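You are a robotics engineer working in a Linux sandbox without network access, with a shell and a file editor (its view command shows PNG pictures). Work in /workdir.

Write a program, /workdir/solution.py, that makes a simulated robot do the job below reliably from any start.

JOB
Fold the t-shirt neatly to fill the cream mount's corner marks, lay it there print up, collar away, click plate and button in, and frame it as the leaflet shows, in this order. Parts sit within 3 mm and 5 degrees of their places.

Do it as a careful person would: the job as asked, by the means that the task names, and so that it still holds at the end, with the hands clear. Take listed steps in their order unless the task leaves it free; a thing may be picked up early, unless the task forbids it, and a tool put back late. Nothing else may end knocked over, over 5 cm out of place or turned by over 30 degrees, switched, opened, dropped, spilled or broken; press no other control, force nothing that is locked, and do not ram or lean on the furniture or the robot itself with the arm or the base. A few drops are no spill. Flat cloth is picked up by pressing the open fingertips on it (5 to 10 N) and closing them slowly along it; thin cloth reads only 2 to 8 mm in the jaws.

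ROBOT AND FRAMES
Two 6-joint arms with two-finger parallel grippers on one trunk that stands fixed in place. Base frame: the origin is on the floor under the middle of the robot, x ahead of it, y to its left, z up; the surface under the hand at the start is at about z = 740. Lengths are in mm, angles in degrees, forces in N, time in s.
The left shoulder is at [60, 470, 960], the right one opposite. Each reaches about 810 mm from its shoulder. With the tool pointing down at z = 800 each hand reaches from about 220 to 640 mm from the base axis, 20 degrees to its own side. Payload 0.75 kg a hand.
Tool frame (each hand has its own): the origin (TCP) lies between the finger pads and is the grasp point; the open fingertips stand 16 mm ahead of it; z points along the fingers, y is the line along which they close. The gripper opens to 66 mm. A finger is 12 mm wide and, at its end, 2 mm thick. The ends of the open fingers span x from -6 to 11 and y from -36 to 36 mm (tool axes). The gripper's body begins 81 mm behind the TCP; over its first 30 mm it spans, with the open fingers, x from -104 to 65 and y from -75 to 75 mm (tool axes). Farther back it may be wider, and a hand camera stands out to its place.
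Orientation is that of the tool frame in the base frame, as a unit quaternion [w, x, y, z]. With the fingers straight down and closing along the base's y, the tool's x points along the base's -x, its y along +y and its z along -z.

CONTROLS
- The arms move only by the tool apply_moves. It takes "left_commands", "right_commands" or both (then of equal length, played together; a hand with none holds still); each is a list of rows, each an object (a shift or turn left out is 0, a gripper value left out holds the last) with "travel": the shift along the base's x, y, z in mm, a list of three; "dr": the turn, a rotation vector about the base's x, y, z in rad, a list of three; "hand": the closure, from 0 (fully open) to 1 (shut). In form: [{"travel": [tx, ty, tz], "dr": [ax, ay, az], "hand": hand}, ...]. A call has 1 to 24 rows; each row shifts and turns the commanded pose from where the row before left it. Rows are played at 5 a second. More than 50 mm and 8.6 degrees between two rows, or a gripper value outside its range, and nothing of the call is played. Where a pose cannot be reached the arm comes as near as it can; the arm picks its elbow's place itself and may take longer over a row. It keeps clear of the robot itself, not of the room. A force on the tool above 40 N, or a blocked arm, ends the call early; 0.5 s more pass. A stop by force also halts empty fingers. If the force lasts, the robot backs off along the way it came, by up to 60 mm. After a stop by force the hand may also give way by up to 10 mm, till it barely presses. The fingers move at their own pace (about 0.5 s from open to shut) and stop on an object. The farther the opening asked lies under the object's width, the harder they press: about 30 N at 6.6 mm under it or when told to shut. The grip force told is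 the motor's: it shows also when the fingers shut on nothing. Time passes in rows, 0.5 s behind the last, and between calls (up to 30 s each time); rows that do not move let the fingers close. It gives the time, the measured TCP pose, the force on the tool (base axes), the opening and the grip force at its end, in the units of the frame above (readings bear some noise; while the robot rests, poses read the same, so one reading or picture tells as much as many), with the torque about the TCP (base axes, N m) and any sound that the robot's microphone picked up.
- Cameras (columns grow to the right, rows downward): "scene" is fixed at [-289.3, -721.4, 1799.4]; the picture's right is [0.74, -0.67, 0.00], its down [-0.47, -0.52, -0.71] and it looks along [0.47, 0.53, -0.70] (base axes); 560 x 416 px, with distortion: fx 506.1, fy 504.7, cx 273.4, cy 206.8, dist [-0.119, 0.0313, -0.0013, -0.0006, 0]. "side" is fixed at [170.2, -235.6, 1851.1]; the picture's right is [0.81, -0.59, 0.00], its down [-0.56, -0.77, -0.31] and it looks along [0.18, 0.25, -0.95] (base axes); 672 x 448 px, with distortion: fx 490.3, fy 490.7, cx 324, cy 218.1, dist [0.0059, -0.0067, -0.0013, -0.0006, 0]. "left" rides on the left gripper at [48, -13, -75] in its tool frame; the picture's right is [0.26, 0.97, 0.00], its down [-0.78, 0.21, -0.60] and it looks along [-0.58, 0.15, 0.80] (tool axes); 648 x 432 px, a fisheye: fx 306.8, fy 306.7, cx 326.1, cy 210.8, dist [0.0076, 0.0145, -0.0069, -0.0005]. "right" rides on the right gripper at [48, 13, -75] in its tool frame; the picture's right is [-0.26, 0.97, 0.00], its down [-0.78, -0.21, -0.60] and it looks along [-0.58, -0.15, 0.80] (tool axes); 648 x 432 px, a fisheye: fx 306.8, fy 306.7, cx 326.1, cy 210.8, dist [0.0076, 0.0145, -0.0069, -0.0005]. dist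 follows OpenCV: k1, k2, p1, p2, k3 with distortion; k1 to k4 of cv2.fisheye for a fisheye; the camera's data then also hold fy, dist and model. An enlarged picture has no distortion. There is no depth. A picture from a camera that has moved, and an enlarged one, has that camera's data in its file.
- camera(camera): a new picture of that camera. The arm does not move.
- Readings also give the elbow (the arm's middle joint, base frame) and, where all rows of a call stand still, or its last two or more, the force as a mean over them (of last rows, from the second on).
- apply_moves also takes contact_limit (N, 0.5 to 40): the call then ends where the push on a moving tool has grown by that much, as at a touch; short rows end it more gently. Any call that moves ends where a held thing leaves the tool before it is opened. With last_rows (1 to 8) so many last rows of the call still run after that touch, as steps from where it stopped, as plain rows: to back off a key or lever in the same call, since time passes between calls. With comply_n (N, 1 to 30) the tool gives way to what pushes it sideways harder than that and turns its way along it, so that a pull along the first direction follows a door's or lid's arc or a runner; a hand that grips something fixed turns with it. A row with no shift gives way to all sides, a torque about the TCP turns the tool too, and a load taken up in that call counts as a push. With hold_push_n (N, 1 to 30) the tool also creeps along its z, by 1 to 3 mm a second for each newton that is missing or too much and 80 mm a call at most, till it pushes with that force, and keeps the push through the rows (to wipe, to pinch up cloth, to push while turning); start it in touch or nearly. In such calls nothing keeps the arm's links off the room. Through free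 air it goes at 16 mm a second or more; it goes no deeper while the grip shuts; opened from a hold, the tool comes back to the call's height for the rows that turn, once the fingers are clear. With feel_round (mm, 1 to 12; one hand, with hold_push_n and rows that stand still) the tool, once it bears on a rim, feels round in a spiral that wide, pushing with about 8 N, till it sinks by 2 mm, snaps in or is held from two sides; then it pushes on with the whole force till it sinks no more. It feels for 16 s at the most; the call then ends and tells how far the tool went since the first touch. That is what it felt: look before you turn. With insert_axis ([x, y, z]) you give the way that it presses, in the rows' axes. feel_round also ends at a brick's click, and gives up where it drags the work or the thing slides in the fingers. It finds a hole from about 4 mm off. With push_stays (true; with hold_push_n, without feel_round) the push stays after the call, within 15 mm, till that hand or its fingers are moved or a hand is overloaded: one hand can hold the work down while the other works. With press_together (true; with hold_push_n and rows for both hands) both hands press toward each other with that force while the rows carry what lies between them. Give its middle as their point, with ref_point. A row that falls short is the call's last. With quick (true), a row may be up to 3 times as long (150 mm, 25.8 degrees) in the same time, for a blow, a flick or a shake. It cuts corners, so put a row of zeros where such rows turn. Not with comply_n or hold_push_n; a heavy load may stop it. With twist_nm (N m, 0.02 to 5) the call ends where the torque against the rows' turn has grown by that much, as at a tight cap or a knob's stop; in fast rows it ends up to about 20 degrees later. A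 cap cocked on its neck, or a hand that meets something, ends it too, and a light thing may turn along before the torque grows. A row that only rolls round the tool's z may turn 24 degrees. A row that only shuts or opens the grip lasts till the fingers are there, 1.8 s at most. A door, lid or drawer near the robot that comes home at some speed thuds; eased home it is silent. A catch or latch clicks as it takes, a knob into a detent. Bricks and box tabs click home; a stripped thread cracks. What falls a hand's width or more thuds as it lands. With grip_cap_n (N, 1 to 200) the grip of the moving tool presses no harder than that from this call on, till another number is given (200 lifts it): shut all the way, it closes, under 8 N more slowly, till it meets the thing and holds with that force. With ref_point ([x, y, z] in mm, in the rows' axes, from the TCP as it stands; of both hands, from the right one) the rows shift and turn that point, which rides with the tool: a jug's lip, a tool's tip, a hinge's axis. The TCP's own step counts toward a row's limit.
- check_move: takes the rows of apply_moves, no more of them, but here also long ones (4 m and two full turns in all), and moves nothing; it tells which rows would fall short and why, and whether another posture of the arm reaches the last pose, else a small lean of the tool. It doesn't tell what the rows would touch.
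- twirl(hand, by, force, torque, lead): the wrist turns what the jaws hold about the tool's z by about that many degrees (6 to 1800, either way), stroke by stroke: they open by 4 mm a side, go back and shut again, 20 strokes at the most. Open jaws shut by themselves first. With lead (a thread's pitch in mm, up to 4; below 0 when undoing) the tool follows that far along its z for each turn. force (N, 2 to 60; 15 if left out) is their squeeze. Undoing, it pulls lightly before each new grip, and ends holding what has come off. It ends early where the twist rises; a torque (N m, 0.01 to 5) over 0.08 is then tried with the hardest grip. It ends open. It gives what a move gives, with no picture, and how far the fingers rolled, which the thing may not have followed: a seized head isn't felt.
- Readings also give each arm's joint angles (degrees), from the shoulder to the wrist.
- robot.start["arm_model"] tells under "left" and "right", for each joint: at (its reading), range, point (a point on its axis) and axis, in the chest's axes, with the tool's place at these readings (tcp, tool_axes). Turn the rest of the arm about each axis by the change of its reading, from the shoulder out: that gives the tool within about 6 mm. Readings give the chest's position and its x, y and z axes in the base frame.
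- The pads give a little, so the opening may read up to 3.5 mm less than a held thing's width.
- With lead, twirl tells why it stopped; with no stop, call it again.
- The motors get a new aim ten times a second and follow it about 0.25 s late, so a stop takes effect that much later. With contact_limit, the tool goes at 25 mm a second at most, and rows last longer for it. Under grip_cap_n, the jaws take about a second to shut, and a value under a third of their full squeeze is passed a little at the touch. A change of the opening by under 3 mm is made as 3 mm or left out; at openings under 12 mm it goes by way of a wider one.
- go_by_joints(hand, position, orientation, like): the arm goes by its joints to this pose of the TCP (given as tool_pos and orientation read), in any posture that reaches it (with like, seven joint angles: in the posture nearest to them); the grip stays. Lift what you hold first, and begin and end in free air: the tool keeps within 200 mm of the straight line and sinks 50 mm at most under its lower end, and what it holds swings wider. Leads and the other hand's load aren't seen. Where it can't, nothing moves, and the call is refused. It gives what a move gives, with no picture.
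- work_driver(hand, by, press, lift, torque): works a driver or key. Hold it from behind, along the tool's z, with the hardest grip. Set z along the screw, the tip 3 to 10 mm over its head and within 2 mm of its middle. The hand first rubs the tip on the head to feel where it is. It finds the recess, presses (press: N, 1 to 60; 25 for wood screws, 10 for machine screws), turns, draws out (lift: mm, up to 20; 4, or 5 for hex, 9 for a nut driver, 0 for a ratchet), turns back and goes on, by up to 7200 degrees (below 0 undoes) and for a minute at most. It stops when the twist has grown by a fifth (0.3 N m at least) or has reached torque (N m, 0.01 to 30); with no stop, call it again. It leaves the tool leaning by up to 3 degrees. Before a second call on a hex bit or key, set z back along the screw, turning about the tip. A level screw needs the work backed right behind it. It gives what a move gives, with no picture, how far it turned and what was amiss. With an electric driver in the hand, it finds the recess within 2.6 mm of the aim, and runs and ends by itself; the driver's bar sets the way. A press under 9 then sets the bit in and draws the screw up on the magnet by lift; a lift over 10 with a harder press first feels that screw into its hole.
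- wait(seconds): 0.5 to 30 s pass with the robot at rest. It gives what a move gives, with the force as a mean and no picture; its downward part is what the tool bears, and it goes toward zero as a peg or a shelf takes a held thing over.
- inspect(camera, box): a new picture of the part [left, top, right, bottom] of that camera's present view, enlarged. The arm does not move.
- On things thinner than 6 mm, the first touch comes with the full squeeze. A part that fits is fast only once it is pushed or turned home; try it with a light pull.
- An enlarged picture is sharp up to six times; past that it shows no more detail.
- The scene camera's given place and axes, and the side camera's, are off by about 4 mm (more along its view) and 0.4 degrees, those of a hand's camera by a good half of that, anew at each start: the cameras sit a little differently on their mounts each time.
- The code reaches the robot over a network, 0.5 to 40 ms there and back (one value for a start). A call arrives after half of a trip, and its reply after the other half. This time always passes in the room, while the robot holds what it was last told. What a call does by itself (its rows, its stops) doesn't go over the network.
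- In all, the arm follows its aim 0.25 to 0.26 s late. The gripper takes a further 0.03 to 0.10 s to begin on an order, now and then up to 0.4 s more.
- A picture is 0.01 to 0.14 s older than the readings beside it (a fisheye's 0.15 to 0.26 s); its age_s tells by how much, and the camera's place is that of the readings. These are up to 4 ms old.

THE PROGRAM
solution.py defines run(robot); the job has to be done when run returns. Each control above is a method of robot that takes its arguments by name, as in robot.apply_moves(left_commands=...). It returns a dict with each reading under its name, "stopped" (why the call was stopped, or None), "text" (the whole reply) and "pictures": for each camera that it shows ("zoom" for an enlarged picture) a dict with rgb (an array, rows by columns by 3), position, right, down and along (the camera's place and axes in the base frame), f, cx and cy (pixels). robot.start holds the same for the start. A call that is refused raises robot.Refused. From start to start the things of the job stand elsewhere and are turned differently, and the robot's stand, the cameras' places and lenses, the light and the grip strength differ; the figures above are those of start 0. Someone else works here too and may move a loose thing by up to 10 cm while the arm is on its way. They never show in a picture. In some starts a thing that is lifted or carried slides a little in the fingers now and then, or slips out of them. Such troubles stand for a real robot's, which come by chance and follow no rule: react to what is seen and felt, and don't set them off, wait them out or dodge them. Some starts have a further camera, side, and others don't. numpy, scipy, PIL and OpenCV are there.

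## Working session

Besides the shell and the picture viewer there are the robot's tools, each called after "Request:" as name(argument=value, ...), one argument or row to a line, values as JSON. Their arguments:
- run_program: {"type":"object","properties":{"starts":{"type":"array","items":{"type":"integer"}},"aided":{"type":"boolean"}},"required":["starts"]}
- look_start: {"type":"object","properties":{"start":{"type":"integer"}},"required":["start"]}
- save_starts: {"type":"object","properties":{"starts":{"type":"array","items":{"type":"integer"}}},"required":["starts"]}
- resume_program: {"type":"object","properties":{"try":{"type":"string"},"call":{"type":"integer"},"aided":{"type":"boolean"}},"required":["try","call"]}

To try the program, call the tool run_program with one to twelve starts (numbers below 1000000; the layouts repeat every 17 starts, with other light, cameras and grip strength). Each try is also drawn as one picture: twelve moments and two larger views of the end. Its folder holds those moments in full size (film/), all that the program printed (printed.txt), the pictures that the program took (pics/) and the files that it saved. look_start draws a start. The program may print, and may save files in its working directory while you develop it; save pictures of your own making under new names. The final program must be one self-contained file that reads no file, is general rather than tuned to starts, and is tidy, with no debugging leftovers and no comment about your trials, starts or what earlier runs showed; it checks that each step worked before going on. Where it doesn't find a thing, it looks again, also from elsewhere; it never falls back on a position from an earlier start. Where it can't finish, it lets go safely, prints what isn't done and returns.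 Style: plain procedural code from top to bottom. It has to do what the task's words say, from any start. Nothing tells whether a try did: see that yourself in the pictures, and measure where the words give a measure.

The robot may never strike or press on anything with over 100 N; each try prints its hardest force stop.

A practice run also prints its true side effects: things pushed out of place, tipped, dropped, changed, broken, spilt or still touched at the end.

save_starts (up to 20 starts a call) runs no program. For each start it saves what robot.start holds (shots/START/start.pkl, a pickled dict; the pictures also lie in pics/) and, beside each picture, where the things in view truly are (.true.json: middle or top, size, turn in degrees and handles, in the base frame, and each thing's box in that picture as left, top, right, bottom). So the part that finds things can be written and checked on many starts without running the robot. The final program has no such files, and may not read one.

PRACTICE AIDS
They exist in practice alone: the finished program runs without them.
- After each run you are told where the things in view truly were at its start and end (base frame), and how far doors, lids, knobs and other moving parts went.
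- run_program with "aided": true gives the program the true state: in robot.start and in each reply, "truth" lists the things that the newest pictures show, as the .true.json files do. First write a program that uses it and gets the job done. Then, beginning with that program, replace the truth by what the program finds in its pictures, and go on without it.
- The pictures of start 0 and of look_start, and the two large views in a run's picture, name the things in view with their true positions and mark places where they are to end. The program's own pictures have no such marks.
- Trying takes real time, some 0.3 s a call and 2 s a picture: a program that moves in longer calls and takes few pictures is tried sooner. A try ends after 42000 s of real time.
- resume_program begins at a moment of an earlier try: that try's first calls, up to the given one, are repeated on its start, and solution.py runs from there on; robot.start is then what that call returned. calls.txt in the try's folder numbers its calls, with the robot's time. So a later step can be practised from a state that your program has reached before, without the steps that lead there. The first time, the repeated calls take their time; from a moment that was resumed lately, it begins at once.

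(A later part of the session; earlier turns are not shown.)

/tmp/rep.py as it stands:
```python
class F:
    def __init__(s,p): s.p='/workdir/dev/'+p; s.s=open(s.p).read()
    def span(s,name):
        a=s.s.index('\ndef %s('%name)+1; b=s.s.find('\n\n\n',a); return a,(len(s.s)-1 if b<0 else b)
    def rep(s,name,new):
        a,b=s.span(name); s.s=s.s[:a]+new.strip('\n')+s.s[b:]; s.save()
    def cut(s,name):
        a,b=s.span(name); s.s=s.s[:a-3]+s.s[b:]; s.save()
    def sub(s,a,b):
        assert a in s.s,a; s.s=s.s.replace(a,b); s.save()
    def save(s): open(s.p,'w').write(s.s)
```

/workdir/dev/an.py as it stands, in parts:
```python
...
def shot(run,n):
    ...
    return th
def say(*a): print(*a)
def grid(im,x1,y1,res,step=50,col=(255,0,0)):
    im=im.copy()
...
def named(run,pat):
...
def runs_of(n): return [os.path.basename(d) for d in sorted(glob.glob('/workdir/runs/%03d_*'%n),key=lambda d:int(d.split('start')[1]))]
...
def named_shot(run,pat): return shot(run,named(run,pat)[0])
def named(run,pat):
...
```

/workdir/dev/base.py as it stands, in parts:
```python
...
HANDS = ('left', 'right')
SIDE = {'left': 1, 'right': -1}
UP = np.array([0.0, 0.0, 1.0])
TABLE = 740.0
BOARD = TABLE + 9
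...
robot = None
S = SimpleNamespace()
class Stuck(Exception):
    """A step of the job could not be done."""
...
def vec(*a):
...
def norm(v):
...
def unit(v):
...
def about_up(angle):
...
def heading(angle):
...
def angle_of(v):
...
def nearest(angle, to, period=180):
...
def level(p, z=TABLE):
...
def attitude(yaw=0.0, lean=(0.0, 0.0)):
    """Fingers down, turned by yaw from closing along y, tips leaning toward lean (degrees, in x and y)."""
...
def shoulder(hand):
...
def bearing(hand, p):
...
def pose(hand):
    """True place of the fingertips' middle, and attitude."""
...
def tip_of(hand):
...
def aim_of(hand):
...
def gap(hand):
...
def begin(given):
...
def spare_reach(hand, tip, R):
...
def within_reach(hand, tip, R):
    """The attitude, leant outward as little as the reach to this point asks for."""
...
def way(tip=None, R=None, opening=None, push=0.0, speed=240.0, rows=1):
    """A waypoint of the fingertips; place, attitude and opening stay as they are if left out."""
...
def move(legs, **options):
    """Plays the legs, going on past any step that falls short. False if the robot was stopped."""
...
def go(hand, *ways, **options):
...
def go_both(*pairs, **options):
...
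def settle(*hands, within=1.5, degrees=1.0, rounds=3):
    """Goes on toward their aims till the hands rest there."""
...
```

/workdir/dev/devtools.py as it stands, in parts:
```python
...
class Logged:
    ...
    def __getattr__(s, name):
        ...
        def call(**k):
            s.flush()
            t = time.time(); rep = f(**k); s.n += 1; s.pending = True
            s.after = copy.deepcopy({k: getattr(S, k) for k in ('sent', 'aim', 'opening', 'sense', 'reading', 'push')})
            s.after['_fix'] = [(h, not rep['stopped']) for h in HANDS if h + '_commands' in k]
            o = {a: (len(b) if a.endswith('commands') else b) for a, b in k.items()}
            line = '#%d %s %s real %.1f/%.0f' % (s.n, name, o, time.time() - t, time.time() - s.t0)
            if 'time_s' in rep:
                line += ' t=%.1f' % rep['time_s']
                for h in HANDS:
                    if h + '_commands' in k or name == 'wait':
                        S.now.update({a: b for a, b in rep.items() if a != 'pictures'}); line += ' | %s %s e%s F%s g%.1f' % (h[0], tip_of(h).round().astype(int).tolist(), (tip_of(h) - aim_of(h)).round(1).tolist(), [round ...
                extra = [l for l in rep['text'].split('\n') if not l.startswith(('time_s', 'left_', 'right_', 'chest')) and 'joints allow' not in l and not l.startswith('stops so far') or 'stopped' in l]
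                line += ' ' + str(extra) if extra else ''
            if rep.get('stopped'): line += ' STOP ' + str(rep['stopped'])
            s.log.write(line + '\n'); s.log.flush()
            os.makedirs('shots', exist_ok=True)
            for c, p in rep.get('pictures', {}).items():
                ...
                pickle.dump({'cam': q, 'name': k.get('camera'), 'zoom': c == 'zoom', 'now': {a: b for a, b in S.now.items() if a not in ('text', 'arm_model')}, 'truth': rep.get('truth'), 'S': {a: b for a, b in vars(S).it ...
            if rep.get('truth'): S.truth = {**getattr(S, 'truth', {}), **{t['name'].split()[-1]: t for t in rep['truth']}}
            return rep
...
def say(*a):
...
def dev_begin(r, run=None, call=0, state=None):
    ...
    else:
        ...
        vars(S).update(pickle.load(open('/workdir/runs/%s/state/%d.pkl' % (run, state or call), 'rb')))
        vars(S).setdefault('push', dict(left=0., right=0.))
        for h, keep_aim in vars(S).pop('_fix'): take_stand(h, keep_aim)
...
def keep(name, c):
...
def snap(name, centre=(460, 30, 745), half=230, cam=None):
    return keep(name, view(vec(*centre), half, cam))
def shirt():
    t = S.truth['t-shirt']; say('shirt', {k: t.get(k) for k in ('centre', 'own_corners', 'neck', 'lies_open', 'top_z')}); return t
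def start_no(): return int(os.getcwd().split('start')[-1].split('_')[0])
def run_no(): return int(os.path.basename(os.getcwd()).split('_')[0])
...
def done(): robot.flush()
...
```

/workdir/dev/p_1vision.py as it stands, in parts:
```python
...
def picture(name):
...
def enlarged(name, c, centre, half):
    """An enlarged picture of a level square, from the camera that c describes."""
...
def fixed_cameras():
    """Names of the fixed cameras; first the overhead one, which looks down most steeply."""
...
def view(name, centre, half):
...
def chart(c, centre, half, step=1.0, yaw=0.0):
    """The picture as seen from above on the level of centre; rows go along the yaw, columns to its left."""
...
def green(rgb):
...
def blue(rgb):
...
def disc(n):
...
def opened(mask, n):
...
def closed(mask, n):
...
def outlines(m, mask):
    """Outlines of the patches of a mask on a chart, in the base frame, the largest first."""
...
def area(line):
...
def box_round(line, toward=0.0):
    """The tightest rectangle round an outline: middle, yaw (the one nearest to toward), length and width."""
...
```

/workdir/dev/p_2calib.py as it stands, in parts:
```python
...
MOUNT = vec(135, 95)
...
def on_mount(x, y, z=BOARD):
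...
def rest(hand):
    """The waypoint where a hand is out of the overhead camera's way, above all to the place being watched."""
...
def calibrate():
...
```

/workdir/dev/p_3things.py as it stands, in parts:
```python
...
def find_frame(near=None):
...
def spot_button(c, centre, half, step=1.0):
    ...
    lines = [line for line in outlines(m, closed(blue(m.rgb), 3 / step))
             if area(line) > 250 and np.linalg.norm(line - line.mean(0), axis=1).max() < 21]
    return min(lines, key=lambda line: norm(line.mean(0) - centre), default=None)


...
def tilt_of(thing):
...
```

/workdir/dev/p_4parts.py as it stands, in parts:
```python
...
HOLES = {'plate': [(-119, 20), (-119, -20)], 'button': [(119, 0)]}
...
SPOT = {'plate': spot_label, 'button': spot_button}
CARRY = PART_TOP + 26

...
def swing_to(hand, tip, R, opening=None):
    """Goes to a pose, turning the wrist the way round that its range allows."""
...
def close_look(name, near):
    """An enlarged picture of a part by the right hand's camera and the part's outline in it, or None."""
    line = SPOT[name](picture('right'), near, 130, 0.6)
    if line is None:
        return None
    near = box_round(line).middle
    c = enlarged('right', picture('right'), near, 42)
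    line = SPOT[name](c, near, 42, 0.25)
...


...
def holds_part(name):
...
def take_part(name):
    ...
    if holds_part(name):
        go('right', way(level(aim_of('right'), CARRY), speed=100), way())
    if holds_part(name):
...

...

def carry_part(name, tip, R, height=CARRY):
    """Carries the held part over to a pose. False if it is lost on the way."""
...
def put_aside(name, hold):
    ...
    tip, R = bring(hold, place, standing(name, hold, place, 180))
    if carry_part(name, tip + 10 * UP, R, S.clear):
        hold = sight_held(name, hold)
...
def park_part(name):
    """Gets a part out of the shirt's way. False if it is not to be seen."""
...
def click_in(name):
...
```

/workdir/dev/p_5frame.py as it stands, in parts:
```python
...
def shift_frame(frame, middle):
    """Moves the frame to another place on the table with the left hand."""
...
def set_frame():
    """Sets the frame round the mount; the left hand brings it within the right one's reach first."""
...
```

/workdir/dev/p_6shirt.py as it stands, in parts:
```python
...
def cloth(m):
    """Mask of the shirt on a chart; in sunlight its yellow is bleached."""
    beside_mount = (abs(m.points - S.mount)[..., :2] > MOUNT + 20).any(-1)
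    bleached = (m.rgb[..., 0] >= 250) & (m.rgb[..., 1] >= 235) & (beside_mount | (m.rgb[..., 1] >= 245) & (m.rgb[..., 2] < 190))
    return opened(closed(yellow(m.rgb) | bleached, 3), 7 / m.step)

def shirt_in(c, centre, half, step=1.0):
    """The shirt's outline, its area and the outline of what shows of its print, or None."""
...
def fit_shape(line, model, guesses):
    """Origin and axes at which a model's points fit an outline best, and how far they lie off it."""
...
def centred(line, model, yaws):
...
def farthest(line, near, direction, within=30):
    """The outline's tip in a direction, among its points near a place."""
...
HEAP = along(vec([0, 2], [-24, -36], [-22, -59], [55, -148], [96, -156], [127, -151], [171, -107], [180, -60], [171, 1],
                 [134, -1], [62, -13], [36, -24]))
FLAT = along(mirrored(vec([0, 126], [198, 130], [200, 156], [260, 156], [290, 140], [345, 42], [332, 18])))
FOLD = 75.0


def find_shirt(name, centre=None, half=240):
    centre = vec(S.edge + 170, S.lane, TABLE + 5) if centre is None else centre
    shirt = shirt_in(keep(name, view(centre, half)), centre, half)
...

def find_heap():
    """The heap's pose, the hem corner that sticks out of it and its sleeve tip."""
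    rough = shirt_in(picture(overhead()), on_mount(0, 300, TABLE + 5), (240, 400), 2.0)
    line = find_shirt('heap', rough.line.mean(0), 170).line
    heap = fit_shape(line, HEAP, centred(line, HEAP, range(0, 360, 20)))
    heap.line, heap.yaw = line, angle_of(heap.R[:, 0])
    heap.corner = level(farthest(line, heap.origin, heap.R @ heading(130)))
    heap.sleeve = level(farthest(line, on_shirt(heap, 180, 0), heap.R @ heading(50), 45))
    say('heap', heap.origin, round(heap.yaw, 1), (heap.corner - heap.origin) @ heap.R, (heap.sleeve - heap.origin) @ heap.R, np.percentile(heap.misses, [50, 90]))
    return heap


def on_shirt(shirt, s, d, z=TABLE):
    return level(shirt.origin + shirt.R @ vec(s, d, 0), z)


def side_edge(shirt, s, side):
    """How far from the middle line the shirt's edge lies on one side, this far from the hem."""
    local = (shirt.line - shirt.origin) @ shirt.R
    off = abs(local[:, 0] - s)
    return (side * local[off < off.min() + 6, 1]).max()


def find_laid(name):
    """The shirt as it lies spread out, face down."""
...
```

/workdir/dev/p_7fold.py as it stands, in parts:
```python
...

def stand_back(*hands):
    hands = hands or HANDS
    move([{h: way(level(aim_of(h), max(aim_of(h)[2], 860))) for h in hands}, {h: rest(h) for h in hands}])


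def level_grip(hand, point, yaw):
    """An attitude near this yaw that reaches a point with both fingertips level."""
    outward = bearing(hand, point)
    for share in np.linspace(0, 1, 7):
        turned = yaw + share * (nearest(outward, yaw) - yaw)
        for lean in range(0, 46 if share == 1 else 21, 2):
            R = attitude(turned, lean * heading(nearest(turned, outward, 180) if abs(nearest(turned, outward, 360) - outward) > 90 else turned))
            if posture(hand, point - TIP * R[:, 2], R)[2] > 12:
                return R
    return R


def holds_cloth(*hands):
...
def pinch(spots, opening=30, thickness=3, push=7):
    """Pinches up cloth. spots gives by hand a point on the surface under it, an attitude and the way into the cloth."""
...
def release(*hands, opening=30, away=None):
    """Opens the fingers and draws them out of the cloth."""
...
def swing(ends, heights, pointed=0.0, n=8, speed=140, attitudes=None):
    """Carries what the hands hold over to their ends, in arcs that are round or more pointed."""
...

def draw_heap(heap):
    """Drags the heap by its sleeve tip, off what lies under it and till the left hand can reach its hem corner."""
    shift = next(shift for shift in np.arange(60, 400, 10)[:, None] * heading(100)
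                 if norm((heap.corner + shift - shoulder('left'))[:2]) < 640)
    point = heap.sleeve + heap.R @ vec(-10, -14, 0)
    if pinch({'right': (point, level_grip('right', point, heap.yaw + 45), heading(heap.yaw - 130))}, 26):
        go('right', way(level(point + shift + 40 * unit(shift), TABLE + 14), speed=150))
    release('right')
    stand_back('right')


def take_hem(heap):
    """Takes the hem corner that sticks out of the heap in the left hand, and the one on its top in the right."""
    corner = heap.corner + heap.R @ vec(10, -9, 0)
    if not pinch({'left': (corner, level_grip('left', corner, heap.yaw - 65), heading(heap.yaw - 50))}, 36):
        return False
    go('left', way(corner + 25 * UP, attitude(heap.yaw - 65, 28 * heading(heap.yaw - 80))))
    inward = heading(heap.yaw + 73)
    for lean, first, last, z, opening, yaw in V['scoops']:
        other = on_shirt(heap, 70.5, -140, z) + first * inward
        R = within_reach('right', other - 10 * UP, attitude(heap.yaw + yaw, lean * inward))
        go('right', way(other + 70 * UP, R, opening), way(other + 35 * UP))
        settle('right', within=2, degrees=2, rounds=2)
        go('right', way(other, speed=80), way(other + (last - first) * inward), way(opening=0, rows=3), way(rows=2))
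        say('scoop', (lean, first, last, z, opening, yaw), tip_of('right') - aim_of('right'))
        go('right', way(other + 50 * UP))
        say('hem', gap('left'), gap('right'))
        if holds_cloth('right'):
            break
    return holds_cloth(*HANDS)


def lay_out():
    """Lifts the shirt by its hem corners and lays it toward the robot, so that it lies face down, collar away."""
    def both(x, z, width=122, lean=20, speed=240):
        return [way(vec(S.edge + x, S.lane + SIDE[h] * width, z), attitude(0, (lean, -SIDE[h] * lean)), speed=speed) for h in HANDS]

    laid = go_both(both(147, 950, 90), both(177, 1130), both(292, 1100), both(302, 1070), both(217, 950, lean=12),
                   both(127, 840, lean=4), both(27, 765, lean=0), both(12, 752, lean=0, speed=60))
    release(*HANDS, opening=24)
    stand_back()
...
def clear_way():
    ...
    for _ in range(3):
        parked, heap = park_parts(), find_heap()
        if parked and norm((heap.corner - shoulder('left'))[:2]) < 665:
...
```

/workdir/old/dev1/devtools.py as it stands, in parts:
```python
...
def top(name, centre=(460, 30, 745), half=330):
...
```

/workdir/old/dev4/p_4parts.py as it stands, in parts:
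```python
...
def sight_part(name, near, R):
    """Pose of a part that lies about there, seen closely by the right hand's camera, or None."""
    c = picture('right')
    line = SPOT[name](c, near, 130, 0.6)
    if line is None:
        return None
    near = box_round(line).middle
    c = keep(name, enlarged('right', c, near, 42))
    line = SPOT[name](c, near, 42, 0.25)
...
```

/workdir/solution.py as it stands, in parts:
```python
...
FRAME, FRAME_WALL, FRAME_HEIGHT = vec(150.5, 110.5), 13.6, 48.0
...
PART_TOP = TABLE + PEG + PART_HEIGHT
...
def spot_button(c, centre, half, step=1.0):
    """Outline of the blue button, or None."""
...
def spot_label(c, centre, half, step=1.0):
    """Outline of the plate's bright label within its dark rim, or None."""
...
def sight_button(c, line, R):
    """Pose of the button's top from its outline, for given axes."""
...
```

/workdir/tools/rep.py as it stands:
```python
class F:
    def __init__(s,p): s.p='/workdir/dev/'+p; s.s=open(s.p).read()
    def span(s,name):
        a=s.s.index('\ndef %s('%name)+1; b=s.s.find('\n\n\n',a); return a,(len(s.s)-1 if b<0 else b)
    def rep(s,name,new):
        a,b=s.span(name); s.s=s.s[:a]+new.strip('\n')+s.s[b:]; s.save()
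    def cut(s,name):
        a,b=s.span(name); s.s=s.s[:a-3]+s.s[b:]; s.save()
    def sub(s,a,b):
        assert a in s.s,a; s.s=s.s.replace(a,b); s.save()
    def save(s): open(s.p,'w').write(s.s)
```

```bash
cd /workdir; python3 - <<'E'
exec(open('/workdir/tools/rep.py').read())
f=F('p_4parts.py')
f.sub("CARRY = PART_TOP + 26","CARRY = {'plate': PART_TOP + 26, 'button': PART_TOP + 46}")
f.sub("level(aim_of('right'), CARRY)","level(aim_of('right'), CARRY[name])")
f.rep('carry_part','''
def carry_part(name, tip, R):
    """Carries the held part over to a pose. False if it is lost on the way."""
    go('right', way(level(aim_of('right'), CARRY[name])))
    return swing_to('right', level(tip, CARRY[name]), R) and go('right', way(tip), way()) and holds_part(name)
''')
f.sub(", R, S.clear)",", R)")
f.sub('''    line = SPOT[name](picture('right'), near, 130, 0.6)
    if line is None:
        return None
    near = box_round(line).middle
    c = enlarged('right', picture('right'), near, 42)''','''    c = picture('right')
    line = SPOT[name](c, near, 130, 0.6)
    if line is None:
        return None
    near = box_round(line).middle
    c = enlarged('right', c, near, 42)''')

f=F('p_6shirt.py')
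f.rep('shirt_in','''
def find_shirt(centre, half=240, step=1.0):
    """The shirt's outline and area. Where an arm hides it from the overhead camera, the other camera fills in."""
    for _ in range(2):
        mask, hidden = False, True
        for name in fixed_cameras():
            m = chart(view(name, centre, np.max(half)), centre, half, step)
            mask = mask | hidden & cloth(m)
            hidden = opened(~mask & ~green(m.rgb) & (m.rgb.max(-1) < 125), 25 / step)
            if not (hidden & (cv2.dilate(mask.astype(np.uint8), disc(12 / step)) > 0)).any() and mask.any():
                break
        lines = [line for line in outlines(m, closed(mask, 5 / step)) if area(line) > 8000]
        if lines:
            return SimpleNamespace(line=lines[0], area=area(lines[0]))
        stand_back(*HANDS)
        half = np.max(half) + 150
    raise Stuck('the shirt was not found')
''')
s=f.s; a=s.index('\ndef find_shirt(name, centre=None'); b=s.index('\n\n\n',a); f.s=s[:a-2]+s[b:]; f.save()
f.sub('''    beside_mount = (abs(m.points - S.mount)[..., :2] > MOUNT + 20).any(-1)
''','''    off = m.points - S.mount
    beside_mount = (abs(off[..., :2]) > MOUNT + 20).any(-1) & (off[..., 0] < 180)
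''')
f.rep('find_heap','''
def find_heap():
    """The heap's pose, the hem corner that sticks out of it and its sleeve tip."""
    S.watched = find_shirt(on_mount(-20, 300, TABLE + 5), (200, 320), 2.0).line.mean(0)
    stand_back(*HANDS)
    line = find_shirt(S.watched, 170).line
    heap = fit_shape(line, HEAP, centred(line, HEAP, range(0, 360, 20)))
    heap.line, heap.yaw = line, angle_of(heap.R[:, 0])
    heap.corner = level(farthest(line, heap.origin, heap.R @ heading(130)))
    heap.sleeve = level(farthest(line, on_shirt(heap, 180, 0), heap.R @ heading(50), 45))
    say('heap', heap.origin, round(heap.yaw, 1), (heap.corner - heap.origin) @ heap.R, (heap.sleeve - heap.origin) @ heap.R, np.percentile(heap.misses, [50, 90]))
    return heap


def has_moved(heap):
    """Whether cloth shows well outside the outline that the heap had."""
    m = chart(view(fixed_cameras()[0], heap.line.mean(0), 220), heap.line.mean(0), 220, 2.0)
    before = heap.line[:, :2].astype(np.float32)
    line = np.vstack([heap.line] + [each for each in outlines(m, cloth(m)) if area(each) > 3000])
    outside = [cv2.pointPolygonTest(before, (float(x), float(y)), True) < -10 for x, y, _ in line[::3]]
    say('moved', sum(outside))
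    return sum(outside) > 8
''')
f.rep('find_laid','''
def fold_zone():
    return vec(S.edge + 170, S.lane, TABLE + 5)


def find_laid():
    """The shirt as it lies spread out, face down."""
    shirt = find_shirt(fold_zone())
    vars(shirt).update(vars(fit_shape(shirt.line, FLAT, centred(shirt.line, FLAT, (-20, 0, 20)))))
    say('flat', shirt.origin, round(angle_of(shirt.R[:, 0]), 1), round(shirt.area), np.percentile(shirt.misses, [50, 90, 100]), edges(shirt))
    return shirt


def hem_corner(shirt, side):
    """How far from the hem and from the middle line the hem's corner on one side lies."""
    s, d, _ = (farthest(shirt.line, on_shirt(shirt, 0, side * 126), shirt.R @ vec(-1, side, 0), 45) - shirt.origin) @ shirt.R
    return s, side * d


def find_packet(centre, toward):
    shirt = find_shirt(centre, 170)
    packet = box_round(shirt.line, toward)
    say('packet', packet.middle - centre, 'yaw %.1f size %.0f %.0f fill %.2f' % (packet.yaw, packet.length, packet.width, shirt.area / packet.length / packet.width))
    return packet
''')
f.sub("FOLD = 75.0\n","")

f=F('p_7fold.py')
f.s=f.s.replace('''def stand_back(*hands):
    hands = hands or HANDS
    move([{h: way(level(aim_of(h), max(aim_of(h)[2], 860))) for h in hands}, {h: rest(h) for h in hands}])


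''',''); f.save()
f.rep('level_grip','''
def level_grip(hand, point, yaw):
    """An attitude near this yaw that reaches a point with both fingertips level."""
    outward = bearing(hand, point)
    for share in np.linspace(0, 1, 7):
        turned = yaw + share * (nearest(outward, yaw) - yaw)
        for lean in range(0, 46 if share == 1 else 21, 2):
            R = attitude(turned, lean * heading(nearest(turned, outward)))
            if spare_reach(hand, point, R) > 12:
                return R
    return R
''')
a=f.s.index('def draw_heap'); f.s=f.s[:a]+'''def draw_heap(heap):
    """Drags the heap by its sleeve tip, off what lies under it and till the left hand can reach its hem corner."""
    shift = next((shift for shift in np.arange(60, 400, 10)[:, None] * heading(100)
                  if norm((heap.corner + shift - shoulder('left'))[:2]) < 640), 150 * heading(130))
    point = heap.sleeve + heap.R @ vec(-10, -14, 0)
    end = level(point + shift + 40 * unit(shift), TABLE + 14)
    hand = min(HANDS, key=lambda h: max(norm((each - shoulder(h))[:2]) for each in (point, end)))
    if pinch({hand: (point, level_grip(hand, point, nearest(heap.yaw + 45, bearing(hand, point))), heading(heap.yaw - 130))}, 26):
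        go(hand, way(end, speed=150))
    release(hand)
    stand_back(hand)


def scooping(point, inward):
    """An attitude of the right hand with its outer finger well below the inner one, so that it gets under an edge."""
    leant = [within_reach('right', point, attitude(angle_of(inward) - 90, side * inward)) for side in range(30, -1, -5)]
    R = next((each for each in leant if spare_reach('right', point, each) > 8 and each[2, 2] < -0.64), leant[-1])
    return next((each for each in (R @ about_up(spin) for spin in range(40)) if each[2, 1] > 0.45), R @ about_up(40))


def take_hem(heap):
    """Takes the hem corner that sticks out of the heap in the left hand, and the one on its top in the right."""
    corner = heap.corner + heap.R @ vec(10, -9, 0)
    R = level_grip('left', corner, heap.yaw - 65)
    go('left', way(corner + 90 * UP, R, 36))
    if has_moved(heap) or not pinch({'left': (corner, R, heading(heap.yaw - 50))}, 36):
        return False
    go('left', way(corner + 25 * UP + 15 * heading(heap.yaw + 117), attitude(heap.yaw - 60, 38 * heading(heap.yaw - 62))))
    inward = heading(heap.yaw + 73)
    for first, last, z, opening in V['scoops']:
        start, end = (on_shirt(heap, 70.5, -140, z) + inset * inward for inset in (first, last))
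        R = scooping(end, inward)
        go('right', way(start + 70 * UP - 20 * inward, R, opening), way(start + 35 * UP))
        settle('right', within=2, degrees=2, rounds=2)
        go('right', way(start, speed=80), way(end), way(opening=0, rows=3), way(rows=2))
        say('scoop', (first, last, z, opening), tip_of('right') - aim_of('right'), gap('right'))
        go('right', way(end + 50 * UP))
        say('hem', gap('left'), gap('right'))
        if holds_cloth('right'):
            break
    return holds_cloth(*HANDS)


def lay_out():
    """Lifts the shirt by its hem corners and lays it toward the robot, so that it lies face down, collar away."""
    def both(x, z, width=122, lean=20, speed=240):
        return [way(vec(S.edge + x, S.lane + SIDE[h] * width, z), attitude(0, (lean, -SIDE[h] * lean)), speed=speed) for h in HANDS]

    return go_both(both(147, 950, 90), both(177, 1130), both(292, 1100), both(302, 1070), both(217, 950, lean=12),
                   both(127, 840, lean=4), both(27, 765, lean=0), both(12, 752, lean=0, speed=60))


def spread_shirt():
    """Gives the shirt as it lies flat, face down and collar away, with nothing else in its way."""
    for _ in range(3):
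        if take_hem(clear_way()):
            break
        release(*HANDS)
        stand_back(*HANDS)
    else:
        raise Stuck('the hem could not be taken')
    say('caught', caught())
    S.watched = fold_zone()
    lay_out()
    release(*HANDS, opening=24)
    stand_back(*HANDS)
    shirt = find_laid()
    if np.percentile(shirt.misses, 90) > 15:
        raise Stuck('the shirt does not lie flat')
    return shirt


def fold_in(shirt, side, grips, inset):
    """Folds the shirt's edge on one side inward. grips tells by hand how far from the hem and from the middle it is taken."""
    yaw, inward = angle_of(shirt.R[:, 0]), -side * shirt.R[:, 1]
    spots, ends, heights = {}, {}, {}
    for h, (s, d) in grips.items():
        point = on_shirt(shirt, s, side * d)
        spots[h] = (point, level_grip(h, point, yaw - side * 15 * (s > 100)), inward)
        ends[h] = on_shirt(shirt, s + V['ahead'] * (s > 100) - V['back'] * (s < 100), side * (2 * V['fold'] - d + inset), TABLE + V['land_z'])
        heights[h] = V['arc'] * 2 * (d - V['fold'])
    if pinch(spots, V['open']):
        swing(ends, heights, n=6)
    release(*grips, opening=22, away={h: 6 * inward for h in grips})
    stand_back(*grips)
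    shirt.line = find_shirt(fold_zone()).line
    say('edges', grips, edges(shirt))


def fold_sides(shirt):
    """Folds each side in, the nearer hand at the sleeve and the other at the hem, then mends what still sticks out."""
    for near, far in (HANDS, HANDS[::-1]):
        side = SIDE[near]
        s, d = hem_corner(shirt, side)
        sleeve, hem = (V['sleeve'], side_edge(shirt, V['sleeve'], side) - V['in']), (s + 14, d - 11)
        if V['two']:
            fold_in(shirt, side, {near: sleeve, far: hem}, 0)
        else:
            fold_in(shirt, side, {near: hem}, 0)
            fold_in(shirt, side, {near: (V['sleeve'], side_edge(shirt, V['sleeve'], side) - V['in'])}, 0)
    for h in 2 * HANDS:
        d, s = max((side_edge(shirt, s, SIDE[h]), s) for s in range(14, 310, 8))
        if d > V['fold'] + 22:
            fold_in(shirt, SIDE[h], {h: (s, d - 7)}, -10)


def fold_in_half(shirt):
    """Folds the collar end over onto the hem, a shoulder in each hand."""
    spots, ends, attitudes = {}, {}, {}
    offset = {s: (side_edge(shirt, s, 1) - side_edge(shirt, s, -1)) / 2 for s in (20, V['s'])}
    for h in HANDS:
        s, d = V['s'], SIDE[h] * (side_edge(shirt, V['s'], SIDE[h]) - V['inset'])
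        point = on_shirt(shirt, s, d)
        outward = bearing(h, point)
        spots[h] = (point, within_reach(h, point - 15 * UP, attitude(outward, 14 * heading(outward))), -shirt.R @ unit(vec(1, SIDE[h], 0)))
        ends[h] = on_shirt(shirt, V['land'] - s, d + SIDE[h] * V['taut'] + offset[20] - offset[V['s']], TABLE + V['low'])
        attitudes[h] = attitude(-SIDE[h] * V['yaw'], (0, -SIDE[h] * V['apart']))
    if pinch(spots, V['shoulder'], 8):
        swing(ends, {h: V['height'] for h in HANDS}, 1, 10, 180, attitudes)
    release(*HANDS, opening=26, away={h: shirt.R @ vec(-6, 4 * SIDE[h], 0) for h in HANDS})
    stand_back(*HANDS)


def fold_shirt():
    shirt = spread_shirt()
    fold_sides(shirt)
    fold_in_half(shirt)
    return find_packet(on_shirt(shirt, 85, 0, TABLE + 9), 0)


def tow(axle, goal):
    """Waypoints that lead the packet, which trails the hand like a cart, round two bends till it faces the robot."""
    last = V['bend']
    far = goal[0] + last
    first = min(axle[1] - goal[1] - last, far - axle[0])
    return [way(vec(far - radius, y, TABLE + V['tow']) + radius * heading(angle + 90) + V['trail'] * heading(angle),
                attitude(angle + 88), speed=140)
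            for radius, y, start in ((first, axle[1] - first, 0), (last, goal[1] + last, -90)) for angle in np.linspace(start, start - 90, 13)]


def tow_to_mount(packet):
    ahead = heading(packet.yaw)
    point = level(packet.middle + (packet.length / 2 - 8) * ahead)
    if pinch({'right': (point, level_grip('right', point, packet.yaw + 90), -ahead)}, 36, 12):
        end = on_mount(8 - packet.length / 2, 0, BOARD + 10)
        go('right', *tow(point - vec(V['trail'], 0, 0), end + vec(V['trail'] + 8, 0, 0)), way(end, attitude(-90), speed=60))
    release('right', opening=36)
    stand_back('right')


def nudge(packet):
    """Slides the packet to the middle of the marks and turns it square, under the spread fingertips."""
    start, end = level(packet.middle, BOARD + 11), on_mount(0, 0, BOARD + 11)
    R = level_grip('right', start, V['nudge_yaw'])
    go('right', way(start + 70 * UP, R, 66), way(start + 25 * UP))
    settle('right', within=2)
    go('right', way(start, speed=60), way(push=V['nudge'], rows=2),
       way(end, about_up(-packet.yaw) @ R, push=V['nudge'], rows=5), way(push=V['nudge'], rows=2))
    say('nudged', tip_of('right') - aim_of('right'))
    go('right', way(end + 50 * UP, speed=100))
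    stand_back('right')


def lay_on_mount(packet):
    S.watched = S.mount
    tow_to_mount(packet)
    for _ in range(3):
        packet = find_packet(on_mount(0, 0, BOARD + 9), 0)
        say('laid', laid())
        if norm((packet.middle - S.mount)[:2]) < 4 and abs(packet.yaw) < 2:
            break
        if norm((packet.middle - S.mount)[:2]) > 50:
            raise Stuck('the shirt did not get to the mount')
        if _ < 2:
            nudge(packet)


def clear_way():
    """Moves frame, plate and button from where the shirt is to be folded. Gives the heap, ready to be taken."""
    S.edge, S.lane = max(S.mount[0] - 225, 255), np.clip(0, S.mount[1] + 240, S.mount[1] + 420)
    for _ in range(5):
        frame = find_frame()
        if frame.top[1] - abs(frame.R[1, :2]) @ FRAME > S.lane + 175:
            break
        shift_frame(frame, vec(S.mount[0] - 30, min(S.lane + 330, S.mount[1] + 715), 0))
    else:
        raise Stuck('the frame could not be moved out of the way')
    for _ in range(4):
        parked, heap = all([park_part(name) for name in HOLES]), find_heap()
        if parked and norm((heap.corner - shoulder('left'))[:2]) < 665:
            return heap
        draw_heap(heap)
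    raise Stuck('plate or button was not found')
'''; f.save()

open('/workdir/dev/p_8run.py','w').write('''

# ---------------------------------------------------------------- the job

def let_go():
    """Sets down whatever the hands still hold and takes them out of the way."""
    for h in HANDS:
        if S.opening[h] == 0 and gap(h) > 0.8:
            go(h, way(level(aim_of(h), TABLE + 10), speed=100), contact_limit=8)
        go(h, way(opening=max(gap(h) + 12, 30), rows=3))
    stand_back(*HANDS)


def run(given):
    begin(given)
    to_do = ['fold the shirt', 'lay it on the mount', 'click the plate in', 'click the button in', 'set the frame']
    try:
        calibrate()
        packet = fold_shirt()
        to_do.pop(0)
        lay_on_mount(packet)
        to_do.pop(0)
        for name in ('plate', 'button'):
            click_in(name)
            to_do.pop(0)
        set_frame()
        print('Done.')
    except (Stuck, robot.Refused) as trouble:
        print('Not done: %s (%s).' % (', '.join(to_do), trouble))
        let_go()
''')
f=F('devtools.py')
f.sub('''            if rep.get('truth'): S.truth''','''            if name == 'inspect':
                fr = sys._getframe(1); names = []
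                while fr: names.append(fr.f_code.co_name); fr = fr.f_back
                tag = next(n for n in names if n not in ('enlarged', 'view', 'find_shirt', 'close_look', 'lying_frame', 'sight_frame') and n[0] != '<')
                if tag not in ('look_for', 'calibrate', 'snap'): keep(tag.replace('_', '') + ('' if k['camera'] != 'scene' else '2'), rep['pictures']['zoom'])
            if rep.get('truth'): S.truth''')
f.sub("    return keep(name, view(vec(*centre), half, cam))","    return keep(name, view(cam or fixed_cameras()[0], vec(*centre), half))")
f.sub("def start_no()",'''def edges(shirt): return [[round(side_edge(shirt, s, side)) for s in (15, 100, 180, 255, 310)] for side in (1, -1)]
def caught():
    snap('held', aim_of('right'), 150)
    if not hasattr(S, 'truth'): return
    own = vec(*S.truth['t-shirt']['own_corners']); return own[0] - tip_of('right'), own[3] - tip_of('right'), own[1] - tip_of('left')
def laid():
    snap('oblique', S.mount, 140, fixed_cameras()[-1])
    if not hasattr(S, 'truth'): return
    t = S.truth['t-shirt']; return (vec(*t['corners']) - S.mount)[:, :2].round().tolist(), vec(*t['neck']) - S.mount, t['top_z']
def main(r, *steps):
    try:
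        for step in steps: step()
        say('FINISHED')
    except Stuck as e: say('STUCK', e); print('STUCK', e)
    except Exception:
        import traceback; say('CRASH', traceback.format_exc()); print('CRASH')
def rigid(): main(robot, lambda: click_in('plate'), lambda: click_in('button'), set_frame)
def start_no()''')
f.sub("        vars(S).setdefault('push', dict(left=0., right=0.))","        vars(S).setdefault('clicks', 0); vars(S).setdefault('watched', S.mount)")
f=F('an.py')
f.sub("def say(*a): print(*a)","def say(*a): print(*a)\ndef edges(shirt): return [[round(side_edge(shirt, s, side)) for s in (15, 100, 180, 255, 310)] for side in (1, -1)]")
E
cat > /tmp/e.py <<'E'
def run(r):
    global V
    dev_begin(r,'038_start274',155); V=dict(nudge=3,nudge_yaw=0)
    def a():
        S.watched=S.mount
        for i in range(2):
            p=find_packet(on_mount(0,0,BOARD+9),0); say('laid',laid())
            if i==0: nudge(p)
    main(r,a); rigid(); done()
E
tools/b < /tmp/e.py; tail -3 runs/038_start274/calls.txt; tail -3 runs/038_start276/calls.txt
```

```text
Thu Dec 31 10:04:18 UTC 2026
153 252.7 s apply_moves
154 252.7 s inspect
155 252.8 s inspect
145 265.7 s apply_moves
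146 265.7 s inspect
147 265.8 s inspect
```

```bash
cd /workdir; cat > /tmp/e.py <<'E'
job = run
def run(r):
    global V, begin
    dev_begin(r); i=[0,1,2,3,4,5,8,9,12,13,14,15].index(start_no()%17)
    V=dict(scoops=[(8,14,766,38),(12,16,761,42),(14,20,757,44)],open=24,two=i%4!=2,sleeve=[240,225][i%2],ahead=[6,0][i//2%2],back=[0,4][i//2%2],fold=72,land_z=18,arc=.36,
       s=314,inset=9,shoulder=[26,20][i//3%2],land=345,taut=[3,9][i%2],low=22,yaw=[90,140,115][i%3],apart=29,height=125,tow=32,bend=70,trail=100,nudge=[2,5][i%2],nudge_yaw=[0,90][i//2%2])
    V['in']=[22,16][i%2]
    say(V)
    begin=lambda g: None
    main(r,lambda: job(robot)); done()
E
tools/b < /tmp/e.py; python3 -m pyflakes solution.py 2>&1 | head; python3 - <<'E'
import ast,builtins
src=open('/workdir/solution.py').read(); t=ast.parse(src)
names={n.id for n in ast.walk(t) if isinstance(n,ast.Name) and isinstance(n.ctx,ast.Load)}
defs={n.id for n in ast.walk(t) if isinstance(n,ast.Name) and not isinstance(n.ctx,ast.Load)}|{n.name for n in ast.walk(t) if isinstance(n,(ast.FunctionDef,ast.ClassDef,ast.ExceptHandler))}|{n.arg for n in ast.walk(t) if isinstance(n,ast.arg)}|{(a.asname or a.name).split('.')[0] for n in ast.walk(t) if isinstance(n,(ast.Import,ast.ImportFrom)) for a in n.names}
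print('undefined',names-defs-set(dir(builtins)))
print('unused',{n.name for n in t.body if isinstance(n,ast.FunctionDef)}-names)
E
python3 - <<'E'
exec(open('/workdir/dev/an.py').read())
# offline checks of the new finders on saved pictures
for run in ('038_start274','038_start276'):
    c=named_shot(run,'laid'); print(run,'blue on packet:',spot_button(c,on_mount(0,0,757),150) is not None, spot_label(c,on_mount(0,0,757),150) is not None)
for run in sorted(runs_of(36)+runs_of(38)):
    for n in named(run,'button'):
        c=shot(run,n); tip,R=pose('right')
        if gap('right')<30: continue
        h,w=c['rgb'].shape[:2]
        ray=c['along']+c['right']*(w/2-c['cx'])/c['f']+c['down']*(h/2-c['cy'])/c['f']
        near=c['position']+ray*(755-c['position'][2])/ray[2]
        b=sight_button([(c,spot_button(c,near,42,0.25))]); print(round(tilt_of(b)),round(b.top[2],1),end=' | ')
E
```

```text
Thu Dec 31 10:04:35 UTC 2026
python3.13: No module named pyflakes
undefined set()
unused {'rigid', 'run_no', 'layout_truth'}
038_start274 blue on packet: True False
038_start276 blue on packet: True False
0 756.4 | 0 758.5 | 0 755.3 | 24 750.4 | 0 756.4 | 0 758.0 | 0 758.8 | 0 755.9 | 0 754.5 | 0 756.0 | 0 759.0 | 0 756.9 | 0 756.5 | 0 755.4 | 0 757.2 | 0 758.0 | 
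```

```bash
cd /workdir; python3 - <<'E'
exec(open('/workdir/dev/an.py').read())
for run in runs_of(38):
  for tag in ('laid','laids'):
    if not named(run,tag): continue
    c=named_shot(run,tag); m=chart(c,on_mount(0,0,757),150,1)
    for line in outlines(m, closed(blue(m.rgb), 3))[:1]:
        r=np.linalg.norm(line - line.mean(0), axis=1).max(); print(run,tag,round(area(line)),round(r,1),round(area(line)/np.pi/r/r,2))
E
```

```text
038_start272 laid 305 21.9 0.2
038_start272 laids 304 20.5 0.23
038_start274 laid 327 19.9 0.26
038_start274 laids 256 15.8 0.32
038_start276 laid 274 20.0 0.22
038_start276 laids 218 18.2 0.21
038_start279 laid 318 21.2 0.23
038_start279 laids 329 21.2 0.23
038_start285 laid 292 21.6 0.2
038_start285 laids 122 10.8 0.33
038_start287 laid 280 19.5 0.23
038_start287 laids 258 19.6 0.21
```

```bash
cd /workdir; python3 - <<'E'
exec(open('/workdir/tools/rep.py').read())
f=F('p_3things.py')
f.sub("if area(line) > 250 and np.linalg.norm(line - line.mean(0), axis=1).max() < 21]","if max(220, 1.4 * np.linalg.norm(line - line.mean(0), axis=1).max() ** 2) < area(line) < 1000]")
E
tools/b < /tmp/e.py
```

```text
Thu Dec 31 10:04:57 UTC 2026
```

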